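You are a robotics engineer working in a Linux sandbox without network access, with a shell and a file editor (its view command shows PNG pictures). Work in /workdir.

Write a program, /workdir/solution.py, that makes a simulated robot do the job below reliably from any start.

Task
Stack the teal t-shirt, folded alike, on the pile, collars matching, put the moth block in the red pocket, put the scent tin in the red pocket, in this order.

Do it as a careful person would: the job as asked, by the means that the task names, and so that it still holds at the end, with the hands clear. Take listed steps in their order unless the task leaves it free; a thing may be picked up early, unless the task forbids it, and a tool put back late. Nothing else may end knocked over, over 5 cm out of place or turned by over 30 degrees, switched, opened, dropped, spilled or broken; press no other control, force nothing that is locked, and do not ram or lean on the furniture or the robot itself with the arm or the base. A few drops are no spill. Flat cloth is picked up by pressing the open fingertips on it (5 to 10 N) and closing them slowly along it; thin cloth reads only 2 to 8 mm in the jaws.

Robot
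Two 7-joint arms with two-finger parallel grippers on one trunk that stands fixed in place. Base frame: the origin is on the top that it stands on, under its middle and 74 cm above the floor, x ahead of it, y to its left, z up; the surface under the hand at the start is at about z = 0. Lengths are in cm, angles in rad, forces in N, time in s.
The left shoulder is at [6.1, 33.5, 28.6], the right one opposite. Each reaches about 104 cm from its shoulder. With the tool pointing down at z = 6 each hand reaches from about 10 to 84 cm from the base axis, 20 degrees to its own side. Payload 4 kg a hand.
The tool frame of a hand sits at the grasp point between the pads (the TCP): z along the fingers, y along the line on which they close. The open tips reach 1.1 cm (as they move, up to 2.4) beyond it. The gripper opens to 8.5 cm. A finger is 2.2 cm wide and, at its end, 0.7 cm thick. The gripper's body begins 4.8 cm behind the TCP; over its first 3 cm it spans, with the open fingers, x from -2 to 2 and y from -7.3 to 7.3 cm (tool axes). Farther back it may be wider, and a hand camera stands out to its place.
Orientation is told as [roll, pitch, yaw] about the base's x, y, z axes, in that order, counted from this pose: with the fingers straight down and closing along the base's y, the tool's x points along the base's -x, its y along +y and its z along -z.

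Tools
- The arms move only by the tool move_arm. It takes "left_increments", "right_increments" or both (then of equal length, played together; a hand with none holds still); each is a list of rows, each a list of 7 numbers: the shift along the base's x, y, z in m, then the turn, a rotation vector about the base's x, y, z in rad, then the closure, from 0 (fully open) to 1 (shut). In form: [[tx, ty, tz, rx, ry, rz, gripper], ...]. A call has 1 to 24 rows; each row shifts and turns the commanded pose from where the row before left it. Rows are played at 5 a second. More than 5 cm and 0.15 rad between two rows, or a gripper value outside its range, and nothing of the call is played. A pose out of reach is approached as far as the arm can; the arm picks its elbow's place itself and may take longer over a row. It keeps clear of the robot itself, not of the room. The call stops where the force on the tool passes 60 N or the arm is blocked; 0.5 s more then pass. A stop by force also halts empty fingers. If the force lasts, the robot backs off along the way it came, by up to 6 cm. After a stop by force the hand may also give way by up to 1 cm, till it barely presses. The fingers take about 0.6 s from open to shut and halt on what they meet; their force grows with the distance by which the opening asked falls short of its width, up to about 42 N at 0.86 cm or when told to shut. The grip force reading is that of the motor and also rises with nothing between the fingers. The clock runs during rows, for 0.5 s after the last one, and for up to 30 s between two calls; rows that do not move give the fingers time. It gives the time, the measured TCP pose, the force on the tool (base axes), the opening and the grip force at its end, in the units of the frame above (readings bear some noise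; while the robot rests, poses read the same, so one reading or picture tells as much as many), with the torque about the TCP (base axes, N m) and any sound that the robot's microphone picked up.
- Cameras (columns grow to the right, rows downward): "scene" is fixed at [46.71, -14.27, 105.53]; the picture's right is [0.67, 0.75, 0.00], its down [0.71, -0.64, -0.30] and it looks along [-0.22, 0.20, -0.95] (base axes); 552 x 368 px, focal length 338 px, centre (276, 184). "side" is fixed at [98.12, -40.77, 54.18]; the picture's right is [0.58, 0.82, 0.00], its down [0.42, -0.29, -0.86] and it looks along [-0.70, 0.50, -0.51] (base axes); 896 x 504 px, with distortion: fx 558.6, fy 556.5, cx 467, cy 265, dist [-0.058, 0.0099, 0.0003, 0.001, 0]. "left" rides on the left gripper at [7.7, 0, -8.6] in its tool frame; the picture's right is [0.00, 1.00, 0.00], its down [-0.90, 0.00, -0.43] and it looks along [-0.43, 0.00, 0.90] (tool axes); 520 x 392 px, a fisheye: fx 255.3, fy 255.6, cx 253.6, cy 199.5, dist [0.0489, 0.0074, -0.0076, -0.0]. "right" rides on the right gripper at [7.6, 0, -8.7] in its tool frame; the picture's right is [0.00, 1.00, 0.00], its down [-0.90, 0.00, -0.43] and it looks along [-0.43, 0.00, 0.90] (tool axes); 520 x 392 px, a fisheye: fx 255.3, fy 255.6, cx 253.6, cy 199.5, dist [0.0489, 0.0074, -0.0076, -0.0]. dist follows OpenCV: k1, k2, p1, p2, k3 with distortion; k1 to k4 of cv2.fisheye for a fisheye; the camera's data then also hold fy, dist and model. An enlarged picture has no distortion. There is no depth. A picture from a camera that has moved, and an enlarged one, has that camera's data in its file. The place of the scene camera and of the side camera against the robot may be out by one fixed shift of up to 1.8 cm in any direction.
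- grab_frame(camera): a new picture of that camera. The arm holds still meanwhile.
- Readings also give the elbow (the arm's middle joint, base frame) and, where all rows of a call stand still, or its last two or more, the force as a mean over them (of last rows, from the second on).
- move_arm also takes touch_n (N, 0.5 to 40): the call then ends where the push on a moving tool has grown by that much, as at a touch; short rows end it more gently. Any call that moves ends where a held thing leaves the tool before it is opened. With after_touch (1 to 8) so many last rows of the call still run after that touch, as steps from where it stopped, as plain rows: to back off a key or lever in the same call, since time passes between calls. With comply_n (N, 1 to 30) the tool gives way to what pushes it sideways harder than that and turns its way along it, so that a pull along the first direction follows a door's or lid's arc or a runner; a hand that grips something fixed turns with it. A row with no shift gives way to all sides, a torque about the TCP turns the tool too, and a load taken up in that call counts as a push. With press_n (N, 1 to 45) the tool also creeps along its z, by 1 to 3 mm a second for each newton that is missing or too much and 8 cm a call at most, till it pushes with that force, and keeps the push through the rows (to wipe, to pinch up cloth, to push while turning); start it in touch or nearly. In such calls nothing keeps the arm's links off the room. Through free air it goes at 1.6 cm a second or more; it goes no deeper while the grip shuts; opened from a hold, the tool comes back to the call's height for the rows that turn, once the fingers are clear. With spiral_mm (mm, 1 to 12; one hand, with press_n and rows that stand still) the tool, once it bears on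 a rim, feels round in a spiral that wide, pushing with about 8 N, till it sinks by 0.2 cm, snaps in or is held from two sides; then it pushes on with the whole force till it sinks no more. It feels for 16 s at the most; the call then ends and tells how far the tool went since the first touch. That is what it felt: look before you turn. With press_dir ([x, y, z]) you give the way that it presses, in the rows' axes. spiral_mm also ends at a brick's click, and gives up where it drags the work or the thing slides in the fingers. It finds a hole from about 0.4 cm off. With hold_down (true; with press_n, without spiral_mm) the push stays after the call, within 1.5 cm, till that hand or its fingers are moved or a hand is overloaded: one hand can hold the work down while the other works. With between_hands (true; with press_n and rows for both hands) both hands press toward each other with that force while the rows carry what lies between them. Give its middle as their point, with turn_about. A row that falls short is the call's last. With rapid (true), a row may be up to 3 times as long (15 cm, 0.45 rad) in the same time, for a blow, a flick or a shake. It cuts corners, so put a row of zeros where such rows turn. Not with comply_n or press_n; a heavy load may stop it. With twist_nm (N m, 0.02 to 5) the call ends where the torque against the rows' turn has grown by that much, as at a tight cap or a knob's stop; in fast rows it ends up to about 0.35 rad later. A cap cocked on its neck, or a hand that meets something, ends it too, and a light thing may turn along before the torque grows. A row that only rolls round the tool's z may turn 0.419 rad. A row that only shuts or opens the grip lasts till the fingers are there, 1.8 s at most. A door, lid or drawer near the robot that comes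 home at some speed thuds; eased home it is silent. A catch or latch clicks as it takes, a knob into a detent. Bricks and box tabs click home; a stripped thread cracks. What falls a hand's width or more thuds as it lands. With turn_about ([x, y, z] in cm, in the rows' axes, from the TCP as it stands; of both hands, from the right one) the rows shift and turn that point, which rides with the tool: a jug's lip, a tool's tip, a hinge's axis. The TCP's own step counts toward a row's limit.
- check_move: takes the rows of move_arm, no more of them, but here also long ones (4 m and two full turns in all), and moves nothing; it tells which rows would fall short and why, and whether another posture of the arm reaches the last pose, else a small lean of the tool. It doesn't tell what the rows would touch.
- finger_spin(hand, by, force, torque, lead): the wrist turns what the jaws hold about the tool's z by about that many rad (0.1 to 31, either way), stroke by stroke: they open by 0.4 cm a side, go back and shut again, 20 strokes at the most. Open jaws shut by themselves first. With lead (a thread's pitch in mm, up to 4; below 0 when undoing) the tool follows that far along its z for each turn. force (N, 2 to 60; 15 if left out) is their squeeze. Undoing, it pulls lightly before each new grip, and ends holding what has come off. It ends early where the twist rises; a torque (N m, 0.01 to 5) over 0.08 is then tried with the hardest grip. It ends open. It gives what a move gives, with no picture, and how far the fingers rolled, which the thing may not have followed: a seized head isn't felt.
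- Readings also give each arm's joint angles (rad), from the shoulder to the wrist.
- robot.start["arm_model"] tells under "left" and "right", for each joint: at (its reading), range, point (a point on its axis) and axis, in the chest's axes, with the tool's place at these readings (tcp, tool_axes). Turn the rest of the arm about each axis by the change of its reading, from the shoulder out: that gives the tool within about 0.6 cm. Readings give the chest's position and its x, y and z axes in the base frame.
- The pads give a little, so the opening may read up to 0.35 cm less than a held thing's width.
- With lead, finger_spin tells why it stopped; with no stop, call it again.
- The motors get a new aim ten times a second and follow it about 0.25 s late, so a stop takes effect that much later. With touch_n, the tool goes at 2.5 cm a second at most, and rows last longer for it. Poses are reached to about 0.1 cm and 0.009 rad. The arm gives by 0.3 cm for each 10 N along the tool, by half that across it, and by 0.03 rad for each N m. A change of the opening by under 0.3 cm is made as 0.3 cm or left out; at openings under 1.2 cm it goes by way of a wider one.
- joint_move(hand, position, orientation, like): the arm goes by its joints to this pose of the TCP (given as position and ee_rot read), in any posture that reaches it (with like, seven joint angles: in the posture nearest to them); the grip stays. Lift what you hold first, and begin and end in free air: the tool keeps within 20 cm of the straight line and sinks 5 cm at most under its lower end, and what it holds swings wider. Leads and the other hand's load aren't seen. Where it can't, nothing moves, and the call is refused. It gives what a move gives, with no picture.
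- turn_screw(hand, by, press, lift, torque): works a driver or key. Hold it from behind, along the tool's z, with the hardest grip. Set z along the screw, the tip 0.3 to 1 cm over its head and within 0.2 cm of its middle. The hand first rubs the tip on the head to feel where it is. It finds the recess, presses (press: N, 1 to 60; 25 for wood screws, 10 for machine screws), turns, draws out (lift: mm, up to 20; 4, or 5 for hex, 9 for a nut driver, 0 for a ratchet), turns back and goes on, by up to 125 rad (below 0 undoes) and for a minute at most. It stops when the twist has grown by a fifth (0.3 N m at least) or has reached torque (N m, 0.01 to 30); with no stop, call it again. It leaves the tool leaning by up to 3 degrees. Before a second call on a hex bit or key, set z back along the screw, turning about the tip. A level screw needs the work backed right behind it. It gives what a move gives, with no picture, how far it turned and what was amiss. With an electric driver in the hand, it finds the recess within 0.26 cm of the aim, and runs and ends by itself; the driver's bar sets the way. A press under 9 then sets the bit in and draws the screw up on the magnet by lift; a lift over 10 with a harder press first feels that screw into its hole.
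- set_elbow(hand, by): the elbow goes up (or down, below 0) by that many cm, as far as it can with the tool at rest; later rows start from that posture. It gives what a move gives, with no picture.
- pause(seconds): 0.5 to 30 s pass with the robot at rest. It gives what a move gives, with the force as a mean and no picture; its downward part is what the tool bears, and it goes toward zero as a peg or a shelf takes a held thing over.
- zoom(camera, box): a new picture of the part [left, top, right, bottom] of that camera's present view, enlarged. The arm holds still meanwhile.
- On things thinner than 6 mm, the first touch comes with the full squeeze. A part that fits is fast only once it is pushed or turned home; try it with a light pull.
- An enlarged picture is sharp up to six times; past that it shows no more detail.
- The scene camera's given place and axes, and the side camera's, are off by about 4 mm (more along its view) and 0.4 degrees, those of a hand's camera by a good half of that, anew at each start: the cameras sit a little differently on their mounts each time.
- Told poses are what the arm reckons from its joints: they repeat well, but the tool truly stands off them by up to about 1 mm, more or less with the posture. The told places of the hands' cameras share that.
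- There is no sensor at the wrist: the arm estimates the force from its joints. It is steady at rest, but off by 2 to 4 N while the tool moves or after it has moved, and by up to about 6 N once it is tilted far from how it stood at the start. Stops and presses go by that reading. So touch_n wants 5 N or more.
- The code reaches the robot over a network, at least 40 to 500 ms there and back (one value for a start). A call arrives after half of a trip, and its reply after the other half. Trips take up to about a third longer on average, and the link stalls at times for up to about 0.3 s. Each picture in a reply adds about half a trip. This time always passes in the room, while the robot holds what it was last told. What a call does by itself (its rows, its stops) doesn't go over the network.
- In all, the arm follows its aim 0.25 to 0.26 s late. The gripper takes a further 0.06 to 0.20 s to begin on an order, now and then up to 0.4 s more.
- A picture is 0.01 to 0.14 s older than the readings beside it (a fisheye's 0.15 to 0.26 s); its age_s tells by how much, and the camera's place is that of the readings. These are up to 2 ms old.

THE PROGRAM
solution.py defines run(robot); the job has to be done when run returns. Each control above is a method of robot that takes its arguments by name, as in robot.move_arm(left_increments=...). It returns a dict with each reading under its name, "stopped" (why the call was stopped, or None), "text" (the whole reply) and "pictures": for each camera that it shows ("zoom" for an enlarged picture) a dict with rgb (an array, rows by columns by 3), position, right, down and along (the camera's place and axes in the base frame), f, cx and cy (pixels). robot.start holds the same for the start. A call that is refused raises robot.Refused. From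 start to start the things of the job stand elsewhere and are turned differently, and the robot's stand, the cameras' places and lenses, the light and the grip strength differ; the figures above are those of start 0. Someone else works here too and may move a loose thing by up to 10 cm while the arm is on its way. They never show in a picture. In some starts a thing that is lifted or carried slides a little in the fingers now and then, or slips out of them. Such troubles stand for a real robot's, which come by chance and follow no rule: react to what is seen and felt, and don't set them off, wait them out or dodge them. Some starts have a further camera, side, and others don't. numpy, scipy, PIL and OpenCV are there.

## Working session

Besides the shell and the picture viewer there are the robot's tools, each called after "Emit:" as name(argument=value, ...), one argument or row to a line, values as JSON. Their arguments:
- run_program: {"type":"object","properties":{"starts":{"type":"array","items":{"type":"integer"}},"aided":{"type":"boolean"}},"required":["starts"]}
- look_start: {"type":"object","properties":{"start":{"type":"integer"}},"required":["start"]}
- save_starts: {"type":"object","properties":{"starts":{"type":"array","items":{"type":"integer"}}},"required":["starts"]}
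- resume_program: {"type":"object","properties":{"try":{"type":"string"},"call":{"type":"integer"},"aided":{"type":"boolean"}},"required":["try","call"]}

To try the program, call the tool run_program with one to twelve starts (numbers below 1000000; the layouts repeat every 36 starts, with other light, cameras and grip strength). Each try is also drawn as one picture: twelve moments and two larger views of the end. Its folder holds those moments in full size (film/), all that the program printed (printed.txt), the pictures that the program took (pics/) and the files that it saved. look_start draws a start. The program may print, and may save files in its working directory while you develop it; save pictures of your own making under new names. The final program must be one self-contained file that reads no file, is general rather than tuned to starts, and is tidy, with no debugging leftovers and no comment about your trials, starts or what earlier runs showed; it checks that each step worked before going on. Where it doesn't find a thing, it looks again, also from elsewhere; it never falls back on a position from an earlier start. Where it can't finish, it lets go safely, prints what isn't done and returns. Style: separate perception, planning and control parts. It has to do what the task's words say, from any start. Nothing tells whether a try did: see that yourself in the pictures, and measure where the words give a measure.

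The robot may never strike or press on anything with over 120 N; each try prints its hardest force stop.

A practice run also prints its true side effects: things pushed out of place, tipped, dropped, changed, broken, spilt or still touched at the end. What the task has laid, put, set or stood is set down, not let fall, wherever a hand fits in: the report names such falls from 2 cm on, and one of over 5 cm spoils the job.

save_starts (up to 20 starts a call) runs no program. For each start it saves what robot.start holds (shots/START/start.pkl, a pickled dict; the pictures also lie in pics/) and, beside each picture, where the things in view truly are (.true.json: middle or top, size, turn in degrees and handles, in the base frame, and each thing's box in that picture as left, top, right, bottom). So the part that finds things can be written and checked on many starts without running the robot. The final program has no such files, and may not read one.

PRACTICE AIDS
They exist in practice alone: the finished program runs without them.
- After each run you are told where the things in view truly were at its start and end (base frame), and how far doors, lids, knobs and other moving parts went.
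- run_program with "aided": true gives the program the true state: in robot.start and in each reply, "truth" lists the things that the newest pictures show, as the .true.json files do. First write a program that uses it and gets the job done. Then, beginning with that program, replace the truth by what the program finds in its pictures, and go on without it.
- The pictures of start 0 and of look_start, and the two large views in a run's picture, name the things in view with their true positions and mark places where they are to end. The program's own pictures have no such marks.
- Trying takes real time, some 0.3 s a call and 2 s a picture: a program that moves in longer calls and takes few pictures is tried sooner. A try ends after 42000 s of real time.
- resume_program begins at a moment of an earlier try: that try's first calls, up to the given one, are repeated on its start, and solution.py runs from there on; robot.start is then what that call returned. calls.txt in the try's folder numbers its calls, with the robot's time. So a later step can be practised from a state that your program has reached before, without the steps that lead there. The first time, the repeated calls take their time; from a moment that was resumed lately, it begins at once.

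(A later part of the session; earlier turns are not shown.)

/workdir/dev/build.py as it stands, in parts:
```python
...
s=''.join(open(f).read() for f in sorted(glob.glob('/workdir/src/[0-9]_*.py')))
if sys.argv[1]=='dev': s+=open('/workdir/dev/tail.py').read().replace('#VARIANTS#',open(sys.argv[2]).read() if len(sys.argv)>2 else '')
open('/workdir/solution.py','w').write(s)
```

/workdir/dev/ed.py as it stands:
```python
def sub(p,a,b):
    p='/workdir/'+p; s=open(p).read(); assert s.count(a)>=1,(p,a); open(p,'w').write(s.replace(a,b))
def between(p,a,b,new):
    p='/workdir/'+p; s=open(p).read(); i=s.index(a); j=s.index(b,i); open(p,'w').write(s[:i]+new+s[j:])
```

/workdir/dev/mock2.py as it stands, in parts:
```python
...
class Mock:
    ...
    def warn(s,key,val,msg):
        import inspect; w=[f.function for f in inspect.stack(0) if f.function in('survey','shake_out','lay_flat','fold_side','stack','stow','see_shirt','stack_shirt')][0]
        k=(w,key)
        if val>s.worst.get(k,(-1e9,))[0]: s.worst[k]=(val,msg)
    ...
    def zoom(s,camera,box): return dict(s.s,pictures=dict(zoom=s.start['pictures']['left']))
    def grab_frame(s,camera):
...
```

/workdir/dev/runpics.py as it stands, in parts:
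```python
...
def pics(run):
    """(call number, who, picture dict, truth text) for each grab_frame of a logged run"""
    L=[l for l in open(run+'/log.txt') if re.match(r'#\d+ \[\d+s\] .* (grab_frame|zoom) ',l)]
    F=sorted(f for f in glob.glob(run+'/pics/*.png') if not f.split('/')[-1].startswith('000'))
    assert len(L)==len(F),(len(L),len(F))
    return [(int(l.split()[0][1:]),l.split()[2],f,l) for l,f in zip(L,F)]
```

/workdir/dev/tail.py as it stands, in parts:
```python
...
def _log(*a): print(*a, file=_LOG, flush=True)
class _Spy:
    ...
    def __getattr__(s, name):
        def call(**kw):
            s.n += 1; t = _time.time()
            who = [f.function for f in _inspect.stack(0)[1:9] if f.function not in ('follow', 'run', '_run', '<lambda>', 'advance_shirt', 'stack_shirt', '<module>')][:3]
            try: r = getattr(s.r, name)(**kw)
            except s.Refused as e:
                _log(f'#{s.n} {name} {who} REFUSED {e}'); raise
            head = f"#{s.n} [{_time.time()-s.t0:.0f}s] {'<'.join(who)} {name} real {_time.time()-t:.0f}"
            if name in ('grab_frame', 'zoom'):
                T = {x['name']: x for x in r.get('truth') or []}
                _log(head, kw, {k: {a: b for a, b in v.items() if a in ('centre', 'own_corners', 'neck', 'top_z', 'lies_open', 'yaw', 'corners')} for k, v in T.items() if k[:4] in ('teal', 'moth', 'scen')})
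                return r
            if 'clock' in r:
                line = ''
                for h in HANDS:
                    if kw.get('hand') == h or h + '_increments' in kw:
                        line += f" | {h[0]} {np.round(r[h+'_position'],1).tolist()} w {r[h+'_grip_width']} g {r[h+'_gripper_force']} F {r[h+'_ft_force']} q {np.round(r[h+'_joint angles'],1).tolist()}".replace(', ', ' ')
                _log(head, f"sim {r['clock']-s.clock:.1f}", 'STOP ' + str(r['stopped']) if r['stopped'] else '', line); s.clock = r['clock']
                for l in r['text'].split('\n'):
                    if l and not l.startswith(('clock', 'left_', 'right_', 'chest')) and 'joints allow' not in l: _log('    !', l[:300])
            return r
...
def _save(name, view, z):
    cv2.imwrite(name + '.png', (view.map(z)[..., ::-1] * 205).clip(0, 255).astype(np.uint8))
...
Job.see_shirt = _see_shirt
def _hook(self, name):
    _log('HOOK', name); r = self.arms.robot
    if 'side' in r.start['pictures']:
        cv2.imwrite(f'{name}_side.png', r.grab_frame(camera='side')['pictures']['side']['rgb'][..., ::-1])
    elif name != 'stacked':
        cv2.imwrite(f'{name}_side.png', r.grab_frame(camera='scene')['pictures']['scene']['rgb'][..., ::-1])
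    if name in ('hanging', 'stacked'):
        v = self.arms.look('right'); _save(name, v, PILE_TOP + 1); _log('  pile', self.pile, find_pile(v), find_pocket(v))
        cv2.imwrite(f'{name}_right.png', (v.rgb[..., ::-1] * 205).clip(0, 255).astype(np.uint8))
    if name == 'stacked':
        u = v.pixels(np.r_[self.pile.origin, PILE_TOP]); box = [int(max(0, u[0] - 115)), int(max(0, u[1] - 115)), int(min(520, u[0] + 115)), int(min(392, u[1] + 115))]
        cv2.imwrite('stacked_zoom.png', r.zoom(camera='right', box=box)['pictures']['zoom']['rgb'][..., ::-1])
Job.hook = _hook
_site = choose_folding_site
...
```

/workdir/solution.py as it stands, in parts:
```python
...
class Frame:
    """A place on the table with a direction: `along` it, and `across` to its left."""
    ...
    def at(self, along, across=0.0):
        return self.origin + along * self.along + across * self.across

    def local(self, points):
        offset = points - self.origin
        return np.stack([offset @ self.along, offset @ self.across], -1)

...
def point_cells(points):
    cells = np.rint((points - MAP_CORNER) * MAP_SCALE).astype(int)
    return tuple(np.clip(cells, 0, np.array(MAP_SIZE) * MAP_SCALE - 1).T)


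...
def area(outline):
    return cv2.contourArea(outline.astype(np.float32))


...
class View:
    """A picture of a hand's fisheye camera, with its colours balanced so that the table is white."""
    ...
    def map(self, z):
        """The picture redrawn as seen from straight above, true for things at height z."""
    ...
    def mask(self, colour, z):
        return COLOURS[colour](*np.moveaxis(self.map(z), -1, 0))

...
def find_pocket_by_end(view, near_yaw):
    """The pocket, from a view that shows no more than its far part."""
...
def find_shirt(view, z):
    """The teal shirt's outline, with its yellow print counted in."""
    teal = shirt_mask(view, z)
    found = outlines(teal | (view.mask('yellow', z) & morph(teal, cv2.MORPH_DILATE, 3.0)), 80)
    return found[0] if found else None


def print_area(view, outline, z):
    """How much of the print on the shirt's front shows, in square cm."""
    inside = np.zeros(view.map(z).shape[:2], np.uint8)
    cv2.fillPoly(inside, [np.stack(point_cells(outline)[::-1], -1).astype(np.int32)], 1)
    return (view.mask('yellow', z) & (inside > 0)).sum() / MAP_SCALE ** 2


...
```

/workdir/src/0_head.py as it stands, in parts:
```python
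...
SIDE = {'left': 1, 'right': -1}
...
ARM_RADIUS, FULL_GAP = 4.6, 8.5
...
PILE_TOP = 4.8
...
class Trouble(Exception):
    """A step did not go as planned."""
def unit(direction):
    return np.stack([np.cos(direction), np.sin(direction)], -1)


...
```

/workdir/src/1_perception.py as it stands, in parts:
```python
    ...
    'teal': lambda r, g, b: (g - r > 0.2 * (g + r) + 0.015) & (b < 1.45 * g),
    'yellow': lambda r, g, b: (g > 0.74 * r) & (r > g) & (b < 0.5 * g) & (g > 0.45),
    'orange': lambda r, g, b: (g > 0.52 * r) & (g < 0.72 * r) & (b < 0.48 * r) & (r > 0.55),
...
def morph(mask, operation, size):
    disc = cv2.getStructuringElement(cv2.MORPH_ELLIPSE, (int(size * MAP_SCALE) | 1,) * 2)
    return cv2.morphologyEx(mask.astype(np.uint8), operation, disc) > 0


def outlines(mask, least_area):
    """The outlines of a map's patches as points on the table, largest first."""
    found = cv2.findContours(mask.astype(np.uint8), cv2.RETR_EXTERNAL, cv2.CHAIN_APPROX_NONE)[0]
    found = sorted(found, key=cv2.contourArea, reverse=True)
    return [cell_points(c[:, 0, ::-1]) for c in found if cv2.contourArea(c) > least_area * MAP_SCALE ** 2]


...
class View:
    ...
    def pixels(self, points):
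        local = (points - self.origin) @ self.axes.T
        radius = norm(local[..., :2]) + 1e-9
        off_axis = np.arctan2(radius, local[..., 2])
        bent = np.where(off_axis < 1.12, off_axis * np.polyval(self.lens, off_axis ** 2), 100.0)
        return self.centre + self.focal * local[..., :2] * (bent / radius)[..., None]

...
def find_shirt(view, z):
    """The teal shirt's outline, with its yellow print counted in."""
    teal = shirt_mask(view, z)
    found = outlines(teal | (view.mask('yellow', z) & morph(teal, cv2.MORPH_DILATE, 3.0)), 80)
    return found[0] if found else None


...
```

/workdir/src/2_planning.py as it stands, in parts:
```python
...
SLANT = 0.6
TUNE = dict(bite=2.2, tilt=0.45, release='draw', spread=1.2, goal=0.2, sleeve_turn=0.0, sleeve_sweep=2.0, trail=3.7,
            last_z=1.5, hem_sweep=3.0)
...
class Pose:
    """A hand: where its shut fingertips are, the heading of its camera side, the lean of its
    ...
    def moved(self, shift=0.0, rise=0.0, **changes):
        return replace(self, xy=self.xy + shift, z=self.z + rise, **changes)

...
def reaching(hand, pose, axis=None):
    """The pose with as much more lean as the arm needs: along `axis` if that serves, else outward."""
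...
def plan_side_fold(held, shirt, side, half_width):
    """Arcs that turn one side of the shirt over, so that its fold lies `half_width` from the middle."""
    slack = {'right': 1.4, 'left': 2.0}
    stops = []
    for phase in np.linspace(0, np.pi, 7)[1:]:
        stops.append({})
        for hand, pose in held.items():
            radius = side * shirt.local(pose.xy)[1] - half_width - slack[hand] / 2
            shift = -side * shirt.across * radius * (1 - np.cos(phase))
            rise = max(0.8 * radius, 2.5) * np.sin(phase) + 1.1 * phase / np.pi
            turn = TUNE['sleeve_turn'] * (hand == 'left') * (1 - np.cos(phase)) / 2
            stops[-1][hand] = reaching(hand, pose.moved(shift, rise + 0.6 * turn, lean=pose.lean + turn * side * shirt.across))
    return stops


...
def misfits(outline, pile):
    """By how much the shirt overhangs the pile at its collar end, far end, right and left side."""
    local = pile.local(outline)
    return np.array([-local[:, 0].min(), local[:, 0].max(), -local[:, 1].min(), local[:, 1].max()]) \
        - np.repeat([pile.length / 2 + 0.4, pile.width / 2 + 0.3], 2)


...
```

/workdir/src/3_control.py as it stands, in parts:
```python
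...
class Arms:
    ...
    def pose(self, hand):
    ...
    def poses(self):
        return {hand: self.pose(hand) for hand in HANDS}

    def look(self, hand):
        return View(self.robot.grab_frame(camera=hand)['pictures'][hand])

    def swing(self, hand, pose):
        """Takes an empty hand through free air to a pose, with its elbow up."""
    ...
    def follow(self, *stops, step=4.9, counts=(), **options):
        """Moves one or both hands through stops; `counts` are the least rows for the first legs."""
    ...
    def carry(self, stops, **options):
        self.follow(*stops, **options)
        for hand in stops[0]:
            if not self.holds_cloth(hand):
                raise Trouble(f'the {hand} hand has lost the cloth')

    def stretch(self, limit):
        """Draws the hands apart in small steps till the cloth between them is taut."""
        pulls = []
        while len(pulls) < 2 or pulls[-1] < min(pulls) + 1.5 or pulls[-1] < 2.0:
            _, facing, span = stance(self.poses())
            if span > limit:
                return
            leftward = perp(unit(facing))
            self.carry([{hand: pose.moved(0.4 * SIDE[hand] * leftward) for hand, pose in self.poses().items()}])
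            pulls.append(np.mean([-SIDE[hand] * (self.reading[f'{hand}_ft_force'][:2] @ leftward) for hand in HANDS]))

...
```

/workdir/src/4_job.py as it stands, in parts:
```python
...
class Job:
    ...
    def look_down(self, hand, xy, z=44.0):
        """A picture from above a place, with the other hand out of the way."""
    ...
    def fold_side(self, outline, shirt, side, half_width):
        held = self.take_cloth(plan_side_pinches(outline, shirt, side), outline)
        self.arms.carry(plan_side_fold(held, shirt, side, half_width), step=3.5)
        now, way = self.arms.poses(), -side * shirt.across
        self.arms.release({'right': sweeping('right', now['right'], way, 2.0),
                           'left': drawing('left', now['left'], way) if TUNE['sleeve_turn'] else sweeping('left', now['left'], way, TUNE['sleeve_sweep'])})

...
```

```bash
cd /workdir; grep -c "" src/*.py; grep -n "def put_shirt_down\|def find_pocket_by_end\|def plan_trail" src/*.py; cat > tmp/t.py <<'E'
import sys; sys.path[:0]=['/workdir','/workdir/dev']
import numpy as np,cv2,json,glob,re,data,runpics
import solution as S
ims=[]
for s in (1,2,3,4,5,9,13,17):
    run=f'/workdir/runs/005_start{s}'
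    log=open(run+'/log.txt').read()
    P=[(n,who,f) for n,who,f,line in runpics.pics(run) if '_hook' in who and 'right' in f and 'zoom' not in f]
    m=re.search(r'pile Frame\(origin=array\(\[ *([-\d.]+) *, *([-\d.]+) *\]\), yaw=np.float64\(([-\d.e]+)',log); pile=S.Frame(np.array([float(m[1]),float(m[2])]),float(m[3]))
    v=S.View(data.pic(P[0][2])); p=S.find_pocket_by_end(v,pile.yaw); print(s,'hang z',v.origin[2].round(),p and (pile.local(p.origin).round(1),round(p.yaw-pile.yaw,2)))
    v=S.View(data.pic(P[-1][2])); o=S.find_shirt(v,5.8); mm=v.map(5.8); r,g,b=np.moveaxis(mm,-1,0)
    c=S.point_cells(pile.at(5)); print('   area',S.area(o),S.print_area(v,o,5.8),'yellow',v.mask('yellow',5.8).sum()/25,mm[c].round(2), o.min(0),o.max(0))
E
python3 tmp/t.py
```

```text
src/0_head.py:92
src/1_perception.py:270
src/2_planning.py:365
src/3_control.py:138
src/4_job.py:328
src/1_perception.py:141:def find_pocket_by_end(view, near_yaw):
src/2_planning.py:205:def plan_trail(hand, held, lane):
src/4_job.py:189:    def put_shirt_down(self):
1 hang z 50.0 (array([-0.6, 14.4]), np.float64(-0.01))
   area 289.5799996566675 0.0 yellow 29.28 [1.12 1.04 0.59] [ 37.  -43.8] [ 59.8 -22.6]
2 hang z 52.0 (array([-1.1, 13. ]), np.float64(-0.0))
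   area 348.9599938773972 0.0 yellow 13.64 [1.05 0.97 0.53] [ 39.2 -36.6] [ 63.6 -13.4]
3 hang z 56.0 (array([-0.2, 13.9]), np.float64(0.02))
   area 256.2399934387431 0.0 yellow 66.76 [0.99 0.96 0.59] [ 41.  -49.4] [ 62.2 -28.2]
4 hang z 56.0 (array([-1.1, 14.7]), np.float64(0.0))
   area 301.14001098631707 0.0 yellow 34.76 [0.7  0.78 0.57] [ 37.8 -58.4] [ 62.  -35.4]
5 hang z 54.0 (array([-1.1, 14.8]), np.float64(0.01))
   area 269.81998565675894 0.0 yellow 31.08 [1.23 1.07 0.42] [ 40.2 -49.2] [ 61.6 -31.4]
9 hang z 51.0 (array([-0.7, 13.9]), np.float64(-0.0))
   area 293.2199909973315 0.0 yellow 30.32 [0.4  0.71 0.69] [ 29.  -41.2] [ 51.2 -23.4]
13 hang z 53.0 None
   area 336.32000682831494 0.0 yellow 10.96 [0.34 0.65 0.65] [ 37.  -54.6] [ 60.4 -29.6]
17 hang z 52.0 (array([-0.6, 14.1]), np.float64(0.0))
   area 317.64000631331874 0.0 yellow 41.88 [1.27 1.08 0.37] [ 33.4 -34. ] [ 55.8 -11.4]
```

```bash
cd /workdir; cat > tmp/e7.py <<'E'
import sys; sys.path.insert(0,'/workdir/dev')
from ed import sub, between
H,P,L,C,J=('src/0_head.py','src/1_perception.py','src/2_planning.py','src/3_control.py','src/4_job.py')
sub(P,"(g > 0.74 * r) & (r > g) & (b < 0.5 * g) & (g > 0.45)","(g > 0.82 * r) & (g < 1.15 * r) & (b < 0.68 * g) & (g > 0.45)")
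sub(P,"""    found = outlines(teal | (view.mask('yellow', z) & morph(teal, cv2.MORPH_DILATE, 3.0)), 80)
""","""    printed = morph(view.mask('yellow', z), cv2.MORPH_OPEN, 1.0) & morph(teal, cv2.MORPH_DILATE, 6.0)
    found = outlines(teal | (morph(teal | printed, cv2.MORPH_CLOSE, 1.5) & morph(printed, cv2.MORPH_DILATE, 2.0)), 80)
""")
T='dev/tail.py'
sub(T,"            s.n += 1; t = _time.time()\n","            s.n += 1; t = _time.time()\n            if t - s.t0 > TUNE.get('cap', 5200): raise RuntimeError('time cap')\n")
between(T,'def _hook(self, name):','Job.hook = _hook','''def _shot(self, name):
    r = self.arms.robot; cam = 'side' if 'side' in r.start['pictures'] else 'scene'
    cv2.imwrite(f'{name}_side.png', r.grab_frame(camera=cam)['pictures'][cam]['rgb'][..., ::-1])
def _zoom(self, name, hand, point, half):
    v = self.arms.look(hand); u = v.pixels(point); box = [int(max(0, u[0] - half)), int(max(0, u[1] - half)), int(min(520, u[0] + half)), int(min(392, u[1] + half))]
    cv2.imwrite(name + '_zoom.png', self.arms.robot.zoom(camera=hand, box=box)['pictures']['zoom']['rgb'][..., ::-1]); return v
def _low_look(self, name):
    p = self.pile; self.arms.swing('right', reaching('right', Pose(p.at(-12, -12), 14.0, p.yaw + 0.8, 0.9 * unit(p.yaw + 0.8), FULL_GAP)))
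    _zoom(self, name + '_low', 'right', np.r_[p.origin, PILE_TOP], 150)
def _top_look(self, name):
    self.look_down('right', self.pile.origin, 34.0); v = _zoom(self, name, 'right', np.r_[self.pile.origin, PILE_TOP], 115); _save(name, v, PILE_TOP + 1)
    o = find_shirt(v, PILE_TOP + 1); _log('MISFITS', name, self.pile, None if o is None else (misfits(o, self.pile).round(1), round(area(o)), print_area(v, o, PILE_TOP + 1)))
def _hook(self, name):
    _log('HOOK', name); a = self.arms
    drop = TUNE.get('drop')
    if drop and drop[0] == name:
        TUNE['drop'] = None; a.follow({drop[1]: a.pose(drop[1]).moved(rise=0.3, gap=4.0)}, counts=(3,)); raise Trouble('dropped on purpose')
    if name == 'strip': _zoom(self, name, 'left', np.r_[self.shirt_at, 0], 130)
    if name in ('hanging', 'turning', 'laid', 'stacked') or name == 'hoisted' and not self.is_untouched: _shot(self, name + str(getattr(self, 'k', '') if name == 'hoisted' else ''))
    if name == 'stacked':
        _top_look(self, name); _low_look(self, name); p = self.pile
        if TUNE.get('after') == 'pat':
            a.swing('right', reaching('right', Pose(p.at(-8, -6), 14.0, p.yaw, gap=2.0)))
            for al, ac in ((-8, -6.5), (-8, 6.5), (-2, 3), (-2, -3), (4, -2), (4, 2)):
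                at = lambda z: {'right': reaching('right', Pose(p.at(al, ac), z, p.yaw, gap=2.0))}
                a.follow(at(11), at(8.5)); a.follow(at(5.6), touch_n=6); a.follow(at(11))
        if TUNE.get('after') == 'stroke':
            for side in (-1, 1):
                at = lambda al, ac, z: {'right': reaching('right', Pose(p.at(al, side * ac), z, p.yaw + side * 0.0, gap=2.5))}
                a.swing('right', at(1, 4, 13)['right']); a.follow(at(1, 4, 9), at(-1, 4.5, 7.2), at(-7, 6.5, 6.6), at(-12, 8, 6.3), at(-13, 8, 12), step=2.5)
        if TUNE.get('after'): _top_look(self, 'after'); _low_look(self, 'after')
''')
E
python3 tmp/e7.py; cat > dev/v6.py <<'E'
VARIANTS = {
 0: dict(after='pat'),
 1: dict(release='sweep', after='stroke'),
 2: dict(spread=2.4, goal=-0.6, after='stroke'),
 3: dict(sleeve_turn=0.7, tilt=0.7),
 4: dict(sleeve_turn=0.7, goal=-0.6, release='sweep', spread=2.4, after='pat'),
 5: dict(sleeve_sweep=5.0, tilt=0.15, release='sweep'),
 7: dict(sleeve_sweep=5.0, goal=-0.6, bite=1.7, last_z=2.2),
 9: dict(sleeve_turn=0.7, goal=-0.6, bite=1.7, release='sweep', tilt=0.3),
 14: dict(spread=0.6, tilt=0.7, last_z=2.2, goal=-0.6),
 19: dict(spread=2.4, sleeve_turn=0.4, tilt=0.3),
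 6: dict(drop=('hoisted', 'left'), cap=4600),
 8: dict(drop=('hem up', 'right'), cap=4600),
}
E
sed -i "s/'survey','shake_out'/'survey','fetch','trail_out','turn_over','shake_out'/" dev/mock2.py
python3 dev/build.py dev dev/v6.py; python3 tmp/t.py 2>&1 | tail -3; python3 dev/build.py final; python3 tmp/t.py | grep area | cut -c1-60;  python3 dev/build.py dev dev/v6.py; time bash dev/mockall.sh 0 1 2 3 4 5 7 9 14 19 6 8
```

```text
  File "/workdir/solution.py", line 1215, in <module>
    _START = int(_os.getcwd().split('start')[-1].split('_')[0])
ValueError: invalid literal for int() with base 10: '/workdir'
   area 331.9399976348832 31.96 yellow 33.68 [1.12 1.04 0.59
   area 402.339994106278 31.96 yellow 31.96 [1.05 0.97 0.53]
   area 299.17999794006755 24.6 yellow 28.28 [0.99 0.96 0.59
   area 311.3000080108395 7.64 yellow 18.48 [0.7  0.78 0.57]
   area 316.4199879455773 31.24 yellow 31.68 [1.23 1.07 0.42
   area 338.71999900818264 29.32 yellow 31.0 [0.4  0.71 0.69
   area 378.8400062179535 30.92 yellow 32.4 [0.34 0.65 0.65]
   area 367.7200010108936 38.48 yellow 40.08 [1.27 1.08 0.37
0 Done. |  [26. 18.] 0.1 far 71 left 62 clock 107
     ('stack_shirt', 'right j7') 2.86
1 Done. |  [23.  4.] 0.3 far 71 left 55 clock 95
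2 Done. |  [21.  9.] 0.4 far 71 left 69 clock 98
3 Done. |  [24.  0.] 0.3 far 71 left 47 clock 91
4 Done. |  [24.  0.] 0.3 far 71 left 45 clock 108
5 Done. |  [24.  0.] 0.3 far 71 left 58 clock 91
7 Done. |  [26.  3.] 0.2 far 71 left 53 clock 90
9 Done. |  [16.  7.] 0.2 far 61 left 55 clock 90
     ('fold_side', 'arms') 0.5 ('upper', 'fore') L[44.  8. 11.] R[18.  8. 11.]
     ('see_shirt', 'arms') 0.0 ('upper', 'fore') L[44.  8. 14.] R[18.  8. 14.]
14 Done. |  [16.  4.] 0.2 far 61 left 55 clock 88
     ('stack', 'left short') [ 31. -22.  10.] 0.6 0.05 q[ 1.1  0.7  0.   2.  -2.8  0.2  0.9]
     ('stack_shirt', 'right j7') 2.91
19 Done. |  [26. 16.] 0.2 far 71 left 68 clock 89
     ('fold_side', 'arms') -0.2 ('upper', 'fore') L[54. 18. 11.] R[28. 18. 11.]
     ('see_shirt', 'arms') -1.4 ('upper', 'fore') L[54. 18. 14.] R[28. 18. 14.]
     ('stack_shirt', 'right j7') 2.93
6 Trying again: dropped on purpose. | Done. |  [24.  2.] 0.3 far 71 left 45 clock 135
     ('shake_out', 'left short') [ 68. -11.  48.] 2.6 0.09 q[ 0.6  0.9  0.   0.1 -0.1  1.6  1. ]
8 Trying again: dropped on purpose. | Done. |  [24.  0.] 0.3 far 71 left 43 clock 111
real	0m47.842s
user	1m27.181s
sys	0m6.740s
```

```bash
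cd /workdir; cat > tmp/e8.py <<'E'
import sys; sys.path.insert(0,'/workdir/dev')
from ed import sub, between
H,P,L,C,J=('src/0_head.py','src/1_perception.py','src/2_planning.py','src/3_control.py','src/4_job.py')
sub(C,"            self.carry([{hand: pose.moved(0.4 * SIDE[hand] * leftward) for hand, pose in self.poses().items()}])",
"            self.carry([{hand: reaching(hand, pose.moved(0.4 * SIDE[hand] * leftward))\n                         for hand, pose in self.poses().items()}])")
sub(L,"TUNE['sleeve_turn'] * (hand == 'left')","TUNE['sleeve_turn'][side > 0] * (hand == 'left')")
sub(L,"sleeve_turn=0.0","sleeve_turn=(0, 0)")
sub(J,"if TUNE['sleeve_turn'] else","if TUNE['sleeve_turn'][side > 0] else")
E
python3 tmp/e8.py; sed -i -E "/^ (3|4):/s/sleeve_turn=0.7/sleeve_turn=(0.7, 0.7)/; /^ 9:/s/sleeve_turn=0.7/sleeve_turn=(0.7, 0)/; /^ 19:/s/sleeve_turn=0.4/sleeve_turn=(0.4, 0)/" dev/v6.py; python3 dev/build.py dev dev/v6.py; bash dev/mockall.sh 3 4 9 19 6 8
```

```text
3 Done. |  [24.  0.] 0.3 far 71 left 47 clock 91
4 Done. |  [24.  0.] 0.3 far 71 left 45 clock 108
9 Done. |  [16.  7.] 0.2 far 61 left 55 clock 90
19 Done. |  [26. 16.] 0.2 far 71 left 68 clock 89
     ('stack_shirt', 'right j7') 2.93
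6 Trying again: dropped on purpose. | Done. |  [24.  2.] 0.3 far 71 left 45 clock 135
8 Trying again: dropped on purpose. | Done. |  [24.  0.] 0.3 far 71 left 43 clock 111
```

Emit:
run_program(
  starts=[0,1,2,3,4,5,6,7,8,9,14,19],
  aided=true,
)

```text
start 0: the program ran to its end; ended at 332 s after 162 calls; force stops 0; side effects: none; picture: runs/006_start0/film.png
truly, at the start (base frame, cm): teal t-shirt middle [43.9, 45.5, 3.2], its own corners (two of the hem, then the upper outer ends) [[45.9, 53.2, 0.1], [44.4, 46.1, 0.1], [32.9, 43.9, 0.1], [52.9, 48.4, 0.1]], the middle of its top edge [39.1, 38.3, 0.5], 20% lying open; moth block middle [25.6, -16.8, 1.5], turned -180.0 degrees; red pocket top [51.9, -8.9, 0.6], turned 91.0 degrees; scent tin middle [25.6, -7.8, 1.6], turned -180.0 degrees; long dish middle [25.6, -12.3, 0.6], turned -180.0 degrees; linen tray middle [52.1, -20.4, 1.6], turned 91.0 degrees; folded orange t-shirt middle [52.2, -24.1, 3.7], turned 92.0 degrees; folded blue t-shirt middle [51.9, -23.7, 1.6], turned 90.0 degrees
truly, at the end (base frame, cm): teal t-shirt middle [53.6, -24.3, 6.1], its own corners (two of the hem, then the upper outer ends) [[44.3, -31.5, 4.9], [44.3, -20.2, 5.4], [50.8, -17.5, 5.6], [52.7, -30.1, 5.6]], the middle of its top edge [43.0, -23.1, 4.9], 28% lying open; moth block middle [54.8, -8.5, 1.7], turned -89.0 degrees; red pocket top [51.9, -8.9, 0.6], turned 91.0 degrees; scent tin middle [45.8, -8.5, 1.8], turned -139.0 degrees; folded orange t-shirt middle [52.2, -24.1, 3.7], turned 92.0 degrees; linen tray middle [52.1, -20.4, 1.6], turned 91.0 degrees; folded blue t-shirt middle [51.9, -23.7, 1.6], turned 90.0 degrees; long dish middle [24.8, -13.1, 0.6], turned -176.0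 degrees
misfits [-0.9  0.3  1.7  0.1] print 29.36
Done.

start 1: the program ran to its end; ended at 310 s after 149 calls; force stops 0; side effects: none; picture: runs/006_start1/film.png
truly, at the start (base frame, cm): teal t-shirt middle [50.7, 38.8, 3.2], its own corners (two of the hem, then the upper outer ends) [[47.5, 46.0, 0.1], [50.8, 39.5, 0.1], [43.1, 30.7, 0.1], [56.0, 46.6, 0.1]], the middle of its top edge [51.4, 30.1, 0.5], 21% lying open; moth block middle [26.9, -29.7, 1.5], turned -80.0 degrees; red pocket top [54.7, -17.9, 0.6], turned 76.0 degrees; scent tin middle [18.1, -31.2, 1.6], turned -80.0 degrees; folded orange t-shirt middle [50.9, -32.7, 3.7], turned 76.0 degrees; linen tray middle [51.8, -29.0, 1.6], turned 76.0 degrees; folded blue t-shirt middle [51.0, -31.8, 1.6], turned 75.0 degrees; long dish middle [22.5, -30.5, 0.6], turned -80.0 degrees
truly, at the end (base frame, cm): teal t-shirt middle [46.6, -33.9, 6.0], its own corners (two of the hem, then the upper outer ends) [[41.3, -34.6, 5.2], [43.3, -27.4, 5.9], [46.7, -25.7, 6.2], [45.8, -38.5, 5.7]], the middle of its top edge [39.0, -32.1, 2.0], 26% lying open; moth block middle [57.4, -18.4, 1.7], turned -104.0 degrees; red pocket top [54.7, -17.9, 0.6], turned 76.0 degrees; scent tin middle [48.6, -16.3, 1.8], turned -16.0 degrees; folded orange t-shirt middle [50.9, -32.7, 3.7], turned 76.0 degrees; linen tray middle [51.8, -29.0, 1.6], turned 76.0 degrees; folded blue t-shirt middle [50.9, -31.8, 1.6], turned 75.0 degrees; long dish middle [22.5, -30.5, 0.6], turned -80.0 degrees
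misfits [-0.6  0.1  1.6 -1. ] print 36.32
Done.

start 2: the program ran to its end; ended at 308 s after 146 calls; force stops 0; side effects: none; picture: runs/006_start2/film.png
truly, at the start (base frame, cm): teal t-shirt middle [43.0, 53.0, 3.2], its own corners (two of the hem, then the upper outer ends) [[43.6, 60.9, 0.1], [43.4, 53.6, 0.1], [32.5, 49.4, 0.1], [51.4, 57.4, 0.1]], the middle of its top edge [39.6, 45.0, 0.5], 21% lying open; moth block middle [19.2, -26.5, 1.5], turned 145.0 degrees; red pocket top [53.9, -10.2, 0.6], turned 81.0 degrees; scent tin middle [24.4, -19.1, 1.6], turned 145.0 degrees; folded orange t-shirt middle [51.5, -25.3, 3.7], turned 81.0 degrees; linen tray middle [52.0, -21.6, 1.6], turned 81.0 degrees; folded blue t-shirt middle [51.4, -24.1, 1.6], turned 80.0 degrees; long dish middle [21.8, -22.8, 0.6], turned 145.0 degrees
truly, at the end (base frame, cm): teal t-shirt middle [44.4, -25.0, 6.3], its own corners (two of the hem, then the upper outer ends) [[41.6, -31.7, 4.9], [41.7, -22.1, 4.9], [43.0, -15.9, 5.9], [43.5, -33.4, 6.4]], the middle of its top edge [38.4, -22.2, 1.4], 21% lying open; moth block middle [57.3, -11.3, 1.7], turned -99.0 degrees; red pocket top [53.9, -10.2, 0.6], turned 81.0 degrees; scent tin middle [48.4, -9.6, 1.8], turned -173.0 degrees; folded orange t-shirt middle [51.4, -25.3, 3.7], turned 81.0 degrees; linen tray middle [52.0, -21.6, 1.6], turned 81.0 degrees; folded blue t-shirt middle [51.4, -24.1, 1.6], turned 80.0 degrees; long dish middle [21.8, -22.8, 0.6], turned 145.0 degrees
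misfits [-1.6  1.7  0.5 -0.8] print 28.52
Done.

start 3: the program ran to its end; ended at 349 s after 174 calls; force stops 0; side effects: none; picture: runs/006_start3/film.png
truly, at the start (base frame, cm): teal t-shirt middle [47.1, 30.6, 3.2], its own corners (two of the hem, then the upper outer ends) [[44.8, 38.3, 0.1], [47.3, 31.4, 0.1], [38.6, 23.6, 0.1], [53.3, 37.8, 0.1]], the middle of its top edge [46.8, 22.0, 0.5], 21% lying open; moth block middle [21.4, -38.2, 1.5], turned 15.0 degrees; red pocket top [55.6, -22.8, 0.6], turned 89.0 degrees; scent tin middle [23.7, -46.9, 1.6], turned 15.0 degrees; long dish middle [22.6, -42.6, 0.6], turned 15.0 degrees
truly, at the end (base frame, cm): teal t-shirt middle [57.4, -37.5, 6.0], its own corners (two of the hem, then the upper outer ends) [[47.6, -45.0, 5.6], [48.6, -28.3, 4.1], [54.2, -28.4, 5.5], [56.1, -44.7, 6.8]], the middle of its top edge [46.6, -35.7, 4.9], 31% lying open; moth block middle [58.4, -22.2, 1.7], turned 88.0 degrees; red pocket top [55.6, -22.8, 0.6], turned 89.0 degrees; scent tin middle [49.5, -22.2, 1.8], turned 141.0 degrees; folded orange t-shirt middle [55.4, -38.1, 3.7], turned 89.0 degrees; linen tray middle [55.4, -34.3, 1.6], turned 89.0 degrees; folded blue t-shirt middle [55.2, -37.5, 1.6], turned 88.0 degrees; long dish middle [22.6, -42.6, 0.6], turned 15.0 degrees
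misfits [-1.5  1.   1.1  1.4] print 35.88
Trying again: the moth block was not found.
Trying again: the moth block was not found.
Done.

start 4: the program ran to its end; ended at 353 s after 162 calls; force stops 0; side effects: none; picture: runs/006_start4/film.png
truly, at the start (base frame, cm): teal t-shirt middle [53.3, 28.7, 3.2], its own corners (two of the hem, then the upper outer ends) [[52.1, 36.6, 0.1], [53.6, 29.4, 0.1], [44.0, 22.8, 0.1], [60.5, 35.0, 0.1]], the middle of its top edge [51.9, 20.1, 0.5], 21% lying open; moth block middle [26.0, -59.0, 1.5], turned 179.0 degrees; red pocket top [54.9, -30.3, 0.6], turned 81.0 degrees; scent tin middle [26.1, -50.0, 1.6], turned 179.0 degrees; long dish middle [26.1, -54.5, 0.6], turned 179.0 degrees
truly, at the end (base frame, cm): teal t-shirt middle [53.5, -46.1, 5.9], its own corners (two of the hem, then the upper outer ends) [[45.4, -47.6, 5.5], [46.4, -44.4, 5.6], [50.4, -37.0, 5.0], [50.6, -51.1, 6.3]], the middle of its top edge [42.6, -42.4, 4.9], 29% lying open; moth block middle [58.0, -31.1, 1.7], turned -99.0 degrees; red pocket top [54.9, -30.3, 0.6], turned 81.0 degrees; scent tin middle [49.0, -29.7, 1.8], turned -61.0 degrees; folded orange t-shirt middle [52.5, -45.3, 3.7], turned 81.0 degrees; linen tray middle [53.1, -41.6, 1.6], turned 81.0 degrees; folded blue t-shirt middle [52.5, -44.2, 1.6], turned 80.0 degrees; long dish middle [26.1, -54.5, 0.6], turned 179.0 degrees
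misfits [-0.4  0.3  1.2  0.7] print 25.32
Done.

start 5: the program ran to its end; ended at 283 s after 134 calls; force stops 0; side effects: none; picture: runs/006_start5/film.png
truly, at the start (base frame, cm): teal t-shirt middle [52.2, 41.8, 3.2], its own corners (two of the hem, then the upper outer ends) [[50.1, 49.5, 0.1], [52.4, 42.5, 0.1], [43.4, 35.0, 0.1], [58.6, 48.7, 0.1]], the middle of its top edge [51.6, 33.1, 0.5], 20% lying open; moth block middle [31.8, -34.8, 1.5], turned -173.0 degrees; red pocket top [52.4, -23.8, 0.6], turned 91.0 degrees; scent tin middle [30.6, -25.9, 1.6], turned -173.0 degrees; long dish middle [31.2, -30.3, 0.6], turned -173.0 degrees; linen tray middle [52.7, -35.3, 1.6], turned 91.0 degrees; folded orange t-shirt middle [52.8, -39.1, 3.7], turned 92.0 degrees; folded blue t-shirt middle [52.5, -38.7, 1.6], turned 91.0 degrees
truly, at the end (base frame, cm): teal t-shirt middle [54.8, -40.6, 5.6], its own corners (two of the hem, then the upper outer ends) [[46.9, -51.9, 0.4], [46.3, -36.2, 6.1], [51.7, -30.6, 5.7], [52.6, -48.4, 5.8]], the middle of its top edge [43.7, -38.9, 4.9], 34% lying open; moth block middle [55.3, -24.0, 1.7], turned -89.0 degrees; red pocket top [52.4, -23.8, 0.6], turned 91.0 degrees; scent tin middle [46.3, -24.0, 1.8], turned -99.0 degrees; folded orange t-shirt middle [52.8, -39.1, 3.7], turned 92.0 degrees; linen tray middle [52.7, -35.3, 1.6], turned 91.0 degrees; folded blue t-shirt middle [52.5, -38.7, 1.6], turned 91.0 degrees; long dish middle [31.2, -30.3, 0.6], turned -173.0 degrees
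misfits [-0.8  1.   3.7 -0.2] print 37.92
Done.

start 6: the program ran to its end; ended at 359 s after 158 calls; force stops 0; side effects: none; picture: runs/006_start6/film.png
truly, at the start (base frame, cm): teal t-shirt middle [40.9, 29.0, 3.2], its own corners (two of the hem, then the upper outer ends) [[39.5, 36.8, 0.1], [41.1, 29.7, 0.1], [31.6, 23.0, 0.1], [47.9, 35.4, 0.1]], the middle of its top edge [39.5, 20.4, 0.5], 21% lying open; moth block middle [25.7, -43.4, 1.5], turned 179.0 degrees; red pocket top [54.5, -20.9, 0.6], turned 85.0 degrees; scent tin middle [25.9, -34.4, 1.6], turned 179.0 degrees; folded orange t-shirt middle [53.2, -36.1, 3.7], turned 85.0 degrees; folded blue t-shirt middle [53.1, -35.2, 1.6], turned 84.0 degrees; linen tray middle [53.5, -32.3, 1.6], turned 85.0 degrees; long dish middle [25.8, -38.9, 0.6], turned 179.0 degrees
truly, at the end (base frame, cm): teal t-shirt middle [55.4, -36.2, 6.3], its own corners (two of the hem, then the upper outer ends) [[46.9, -41.3, 5.3], [48.9, -30.4, 4.9], [53.0, -29.8, 6.7], [52.0, -45.3, 5.8]], the middle of its top edge [43.6, -35.0, 4.9], 31% lying open; moth block middle [57.7, -21.5, 1.7], turned -96.0 degrees; red pocket top [54.5, -20.9, 0.6], turned 85.0 degrees; scent tin middle [48.8, -20.5, 1.8], turned -93.0 degrees; folded orange t-shirt middle [53.2, -36.1, 3.7], turned 85.0 degrees; linen tray middle [53.5, -32.3, 1.6], turned 85.0 degrees; folded blue t-shirt middle [53.1, -35.2, 1.6], turned 84.0 degrees; long dish middle [25.8, -38.9, 0.6], turned 179.0 degrees
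Trying again: dropped on purpose.
misfits [-0.5  1.   1.1  0.9] print 44.16
Done.

start 7: the program ran to its end; ended at 460 s after 192 calls; force stops 0; side effects: duck tee is still touched; picture: runs/006_start7/film.png
truly, at the start (base frame, cm): teal t-shirt middle [43.1, 36.7, 3.2], its own corners (two of the hem, then the upper outer ends) [[42.7, 44.6, 0.1], [43.5, 37.4, 0.1], [33.2, 31.8, 0.1], [50.9, 42.2, 0.1]], the middle of its top edge [40.8, 28.3, 0.5], 21% lying open; moth block middle [16.7, -18.7, 1.5], turned 79.0 degrees; red pocket top [49.2, -22.7, 0.6], turned 97.0 degrees; scent tin middle [25.6, -20.4, 1.6], turned 79.0 degrees; folded orange t-shirt middle [51.2, -37.9, 3.7], turned 98.0 degrees; linen tray middle [50.7, -34.1, 1.6], turned 97.0 degrees; folded blue t-shirt middle [50.7, -37.9, 1.6], turned 96.0 degrees; long dish middle [21.2, -19.6, 0.6], turned 79.0 degrees
truly, at the end (base frame, cm): teal t-shirt middle [38.5, 20.4, 24.0], its own corners (two of the hem, then the upper outer ends) [[49.0, 29.4, 46.6], [29.9, 13.7, 44.0], [27.4, 11.0, 12.7], [50.4, 29.8, 12.0]], the middle of its top edge [36.4, 21.5, 3.7], 16% lying open; moth block middle [16.7, -18.7, 1.5], turned 79.0 degrees; red pocket top [49.2, -22.7, 0.6], turned 97.0 degrees; scent tin middle [25.6, -20.4, 1.6], turned 79.0 degrees
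Trying again: a move was stopped: stopped in row 12 (right hand): the held thing left the tool; the commanded pose is now the measured one.
e 839, in carry
    self.follow(*stops, **options)
    ~~~~~~~~~~~^^^^^^^^^^^^^^^^^^^
  File "solution.py", line 797, in follow
    self.reading = self.robot.move_arm(
                   ~~~~~~~~~~~~~~~~~~~^
        **{f'{hand}_increments': rows[hand][first:first + 24] for hand in rows}, **options)
        ^^^^^^^^^^^^^^^^^^^^^^^^^^^^^^^^^^^^^^^^^^^^^^^^^^^^^^^^^^^^^^^^^^^^^^^^^^^^^^^^^^^
  File "solution.py", line 1225, in call
    if t - s.t0 > TUNE.get('cap', 5200): raise RuntimeError('time cap')
                                         ^^^^^^^^^^^^^^^^^^^^^^^^^^^^^^
RuntimeError: time cap

start 8: the program ran to its end; ended at 415 s after 159 calls; force stops 0; side effects: duck tee is still touched; picture: runs/006_start8/film.png
truly, at the start (base frame, cm): teal t-shirt middle [43.7, 27.3, 3.2], its own corners (two of the hem, then the upper outer ends) [[45.4, 35.0, 0.1], [44.2, 27.8, 0.1], [32.8, 25.2, 0.1], [52.6, 30.5, 0.1]], the middle of its top edge [39.2, 19.8, 0.5], 20% lying open; moth block middle [20.4, -35.4, 1.5], turned 22.0 degrees; red pocket top [50.8, -37.4, 0.6], turned 93.0 degrees; scent tin middle [23.8, -43.8, 1.6], turned 22.0 degrees; long dish middle [22.1, -39.6, 0.6], turned 22.0 degrees; folded orange t-shirt middle [51.7, -52.6, 3.7], turned 94.0 degrees; linen tray middle [51.4, -48.9, 1.6], turned 93.0 degrees; folded blue t-shirt middle [51.3, -52.4, 1.6], turned 93.0 degrees
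truly, at the end (base frame, cm): teal t-shirt middle [40.9, 22.4, 24.0], its own corners (two of the hem, then the upper outer ends) [[51.8, 30.0, 45.0], [29.4, 16.0, 45.4], [28.0, 14.7, 11.4], [50.9, 31.5, 14.2]], the middle of its top edge [41.7, 24.5, 3.9], 17% lying open; moth block middle [20.4, -35.4, 1.5], turned 22.0 degrees; red pocket top [50.8, -37.4, 0.6], turned 93.0 degrees; scent tin middle [23.8, -43.8, 1.6], turned 22.0 degrees
Trying again: dropped on purpose.
Trying again: the shirt seems to have been moved.
e 839, in carry
    self.follow(*stops, **options)
    ~~~~~~~~~~~^^^^^^^^^^^^^^^^^^^
  File "solution.py", line 797, in follow
    self.reading = self.robot.move_arm(
                   ~~~~~~~~~~~~~~~~~~~^
        **{f'{hand}_increments': rows[hand][first:first + 24] for hand in rows}, **options)
        ^^^^^^^^^^^^^^^^^^^^^^^^^^^^^^^^^^^^^^^^^^^^^^^^^^^^^^^^^^^^^^^^^^^^^^^^^^^^^^^^^^^
  File "solution.py", line 1225, in call
    if t - s.t0 > TUNE.get('cap', 5200): raise RuntimeError('time cap')
                                         ^^^^^^^^^^^^^^^^^^^^^^^^^^^^^^
RuntimeError: time cap

start 9: the program ran to its end; ended at 300 s after 133 calls; force stops 0; side effects: none; picture: runs/006_start9/film.png
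truly, at the start (base frame, cm): teal t-shirt middle [35.9, 39.0, 3.2], its own corners (two of the hem, then the upper outer ends) [[36.4, 46.9, 0.1], [36.3, 39.6, 0.1], [25.5, 35.3, 0.1], [44.2, 43.5, 0.1]], the middle of its top edge [32.6, 31.0, 0.5], 21% lying open; moth block middle [7.5, -12.6, 1.5], turned 70.0 degrees; red pocket top [40.3, -18.4, 0.6], turned 95.0 degrees; scent tin middle [15.9, -15.7, 1.6], turned 70.0 degrees; linen tray middle [41.3, -29.8, 1.6], turned 95.0 degrees; folded orange t-shirt middle [41.7, -33.6, 3.7], turned 96.0 degrees; folded blue t-shirt middle [41.3, -33.5, 1.6], turned 95.0 degrees
truly, at the end (base frame, cm): teal t-shirt middle [43.4, -33.9, 6.3], its own corners (two of the hem, then the upper outer ends) [[35.9, -44.0, 4.3], [35.2, -31.8, 5.2], [40.0, -27.2, 6.5], [42.8, -42.9, 5.4]], the middle of its top edge [32.0, -34.0, 4.9], 29% lying open; moth block middle [43.5, -18.4, 1.7], turned 95.0 degrees; red pocket top [40.3, -18.4, 0.6], turned 95.0 degrees; scent tin middle [34.4, -18.9, 1.8], turned 106.0 degrees; folded orange t-shirt middle [41.7, -33.6, 3.7], turned 96.0 degrees; linen tray middle [41.3, -29.8, 1.6], turned 95.0 degrees; folded blue t-shirt middle [41.3, -33.5, 1.6], turned 95.0 degrees; long dish middle [11.4, -14.3, 0.6], turned 69.0 degrees
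misfits [-0.5  0.9  1.6 -0.1] print 39.16
Done.

start 14: the program ran to its end; ended at 274 s after 130 calls; force stops 0; side effects: none; picture: runs/006_start14/film.png
truly, at the start (base frame, cm): teal t-shirt middle [33.6, 39.1, 3.2], its own corners (two of the hem, then the upper outer ends) [[31.2, 46.7, 0.1], [33.7, 39.9, 0.1], [25.1, 32.0, 0.1], [39.7, 46.3, 0.1]], the middle of its top edge [33.3, 30.5, 0.5], 21% lying open; moth block middle [16.5, -19.0, 1.5], turned -102.0 degrees; red pocket top [44.2, -19.6, 0.6], turned 82.0 degrees; scent tin middle [7.7, -17.1, 1.6], turned -102.0 degrees; linen tray middle [42.6, -31.0, 1.6], turned 82.0 degrees; folded orange t-shirt middle [42.1, -34.7, 3.7], turned 82.0 degrees; folded blue t-shirt middle [42.0, -33.6, 1.6], turned 81.0 degrees
truly, at the end (base frame, cm): teal t-shirt middle [44.8, -35.9, 6.4], its own corners (two of the hem, then the upper outer ends) [[33.8, -44.1, 4.0], [36.7, -32.2, 5.2], [43.3, -28.1, 6.1], [45.5, -41.7, 6.3]], the middle of its top edge [34.1, -32.4, 4.9], 28% lying open; moth block middle [47.2, -20.2, 1.7], turned -98.0 degrees; red pocket top [44.2, -19.6, 0.6], turned 82.0 degrees; scent tin middle [38.3, -19.0, 1.8], turned -105.0 degrees; folded orange t-shirt middle [42.1, -34.7, 3.7], turned 82.0 degrees; linen tray middle [42.6, -31.0, 1.6], turned 82.0 degrees; folded blue t-shirt middle [42.0, -33.6, 1.6], turned 81.0 degrees; long dish middle [12.1, -18.0, 0.6], turned -102.0 degrees
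misfits [-2.   1.5  0.7 -0.4] print 29.04
Done.

start 19: the program ran to its end; ended at 277 s after 134 calls; force stops 0; side effects: none; picture: runs/006_start19/film.png
truly, at the start (base frame, cm): teal t-shirt middle [49.8, 51.6, 3.2], its own corners (two of the hem, then the upper outer ends) [[51.4, 59.3, 0.1], [50.3, 52.1, 0.1], [39.0, 49.3, 0.1], [58.7, 54.9, 0.1]], the middle of its top edge [45.5, 44.0, 0.5], 21% lying open; moth block middle [16.7, -12.7, 1.5], turned 105.0 degrees; red pocket top [48.1, -7.8, 0.6], turned 92.0 degrees; scent tin middle [25.4, -10.4, 1.6], turned 105.0 degrees; long dish middle [21.0, -11.5, 0.6], turned 105.0 degrees; linen tray middle [48.5, -19.3, 1.6], turned 92.0 degrees; folded orange t-shirt middle [48.7, -23.0, 3.7], turned 93.0 degrees; folded blue t-shirt middle [48.2, -22.7, 1.6], turned 91.0 degrees
truly, at the end (base frame, cm): teal t-shirt middle [50.8, -23.2, 6.1], its own corners (two of the hem, then the upper outer ends) [[42.5, -30.2, 5.9], [42.4, -19.4, 5.9], [46.1, -15.9, 5.7], [50.2, -31.6, 6.1]], the middle of its top edge [40.1, -22.6, 4.9], 30% lying open; moth block middle [44.2, -8.1, 1.7], turned 92.0 degrees; red pocket top [48.1, -7.8, 0.6], turned 92.0 degrees; scent tin middle [42.4, -8.0, 4.0], turned 147.0 degrees; folded orange t-shirt middle [48.7, -23.0, 3.7], turned 93.0 degrees; linen tray middle [48.5, -19.3, 1.6], turned 92.0 degrees; folded blue t-shirt middle [48.2, -22.7, 1.6], turned 91.0 degrees; long dish middle [21.0, -11.5, 0.6], turned 105.0 degrees
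misfits [-1.5  1.2  1.   0.5] print 37.32
Trying again: a move was stopped: stopped in row 13 (right hand): the held thing left the tool; the commanded pose is now the measured one.
Trying again: the scent tin did not get into the pocket.
Done.
```

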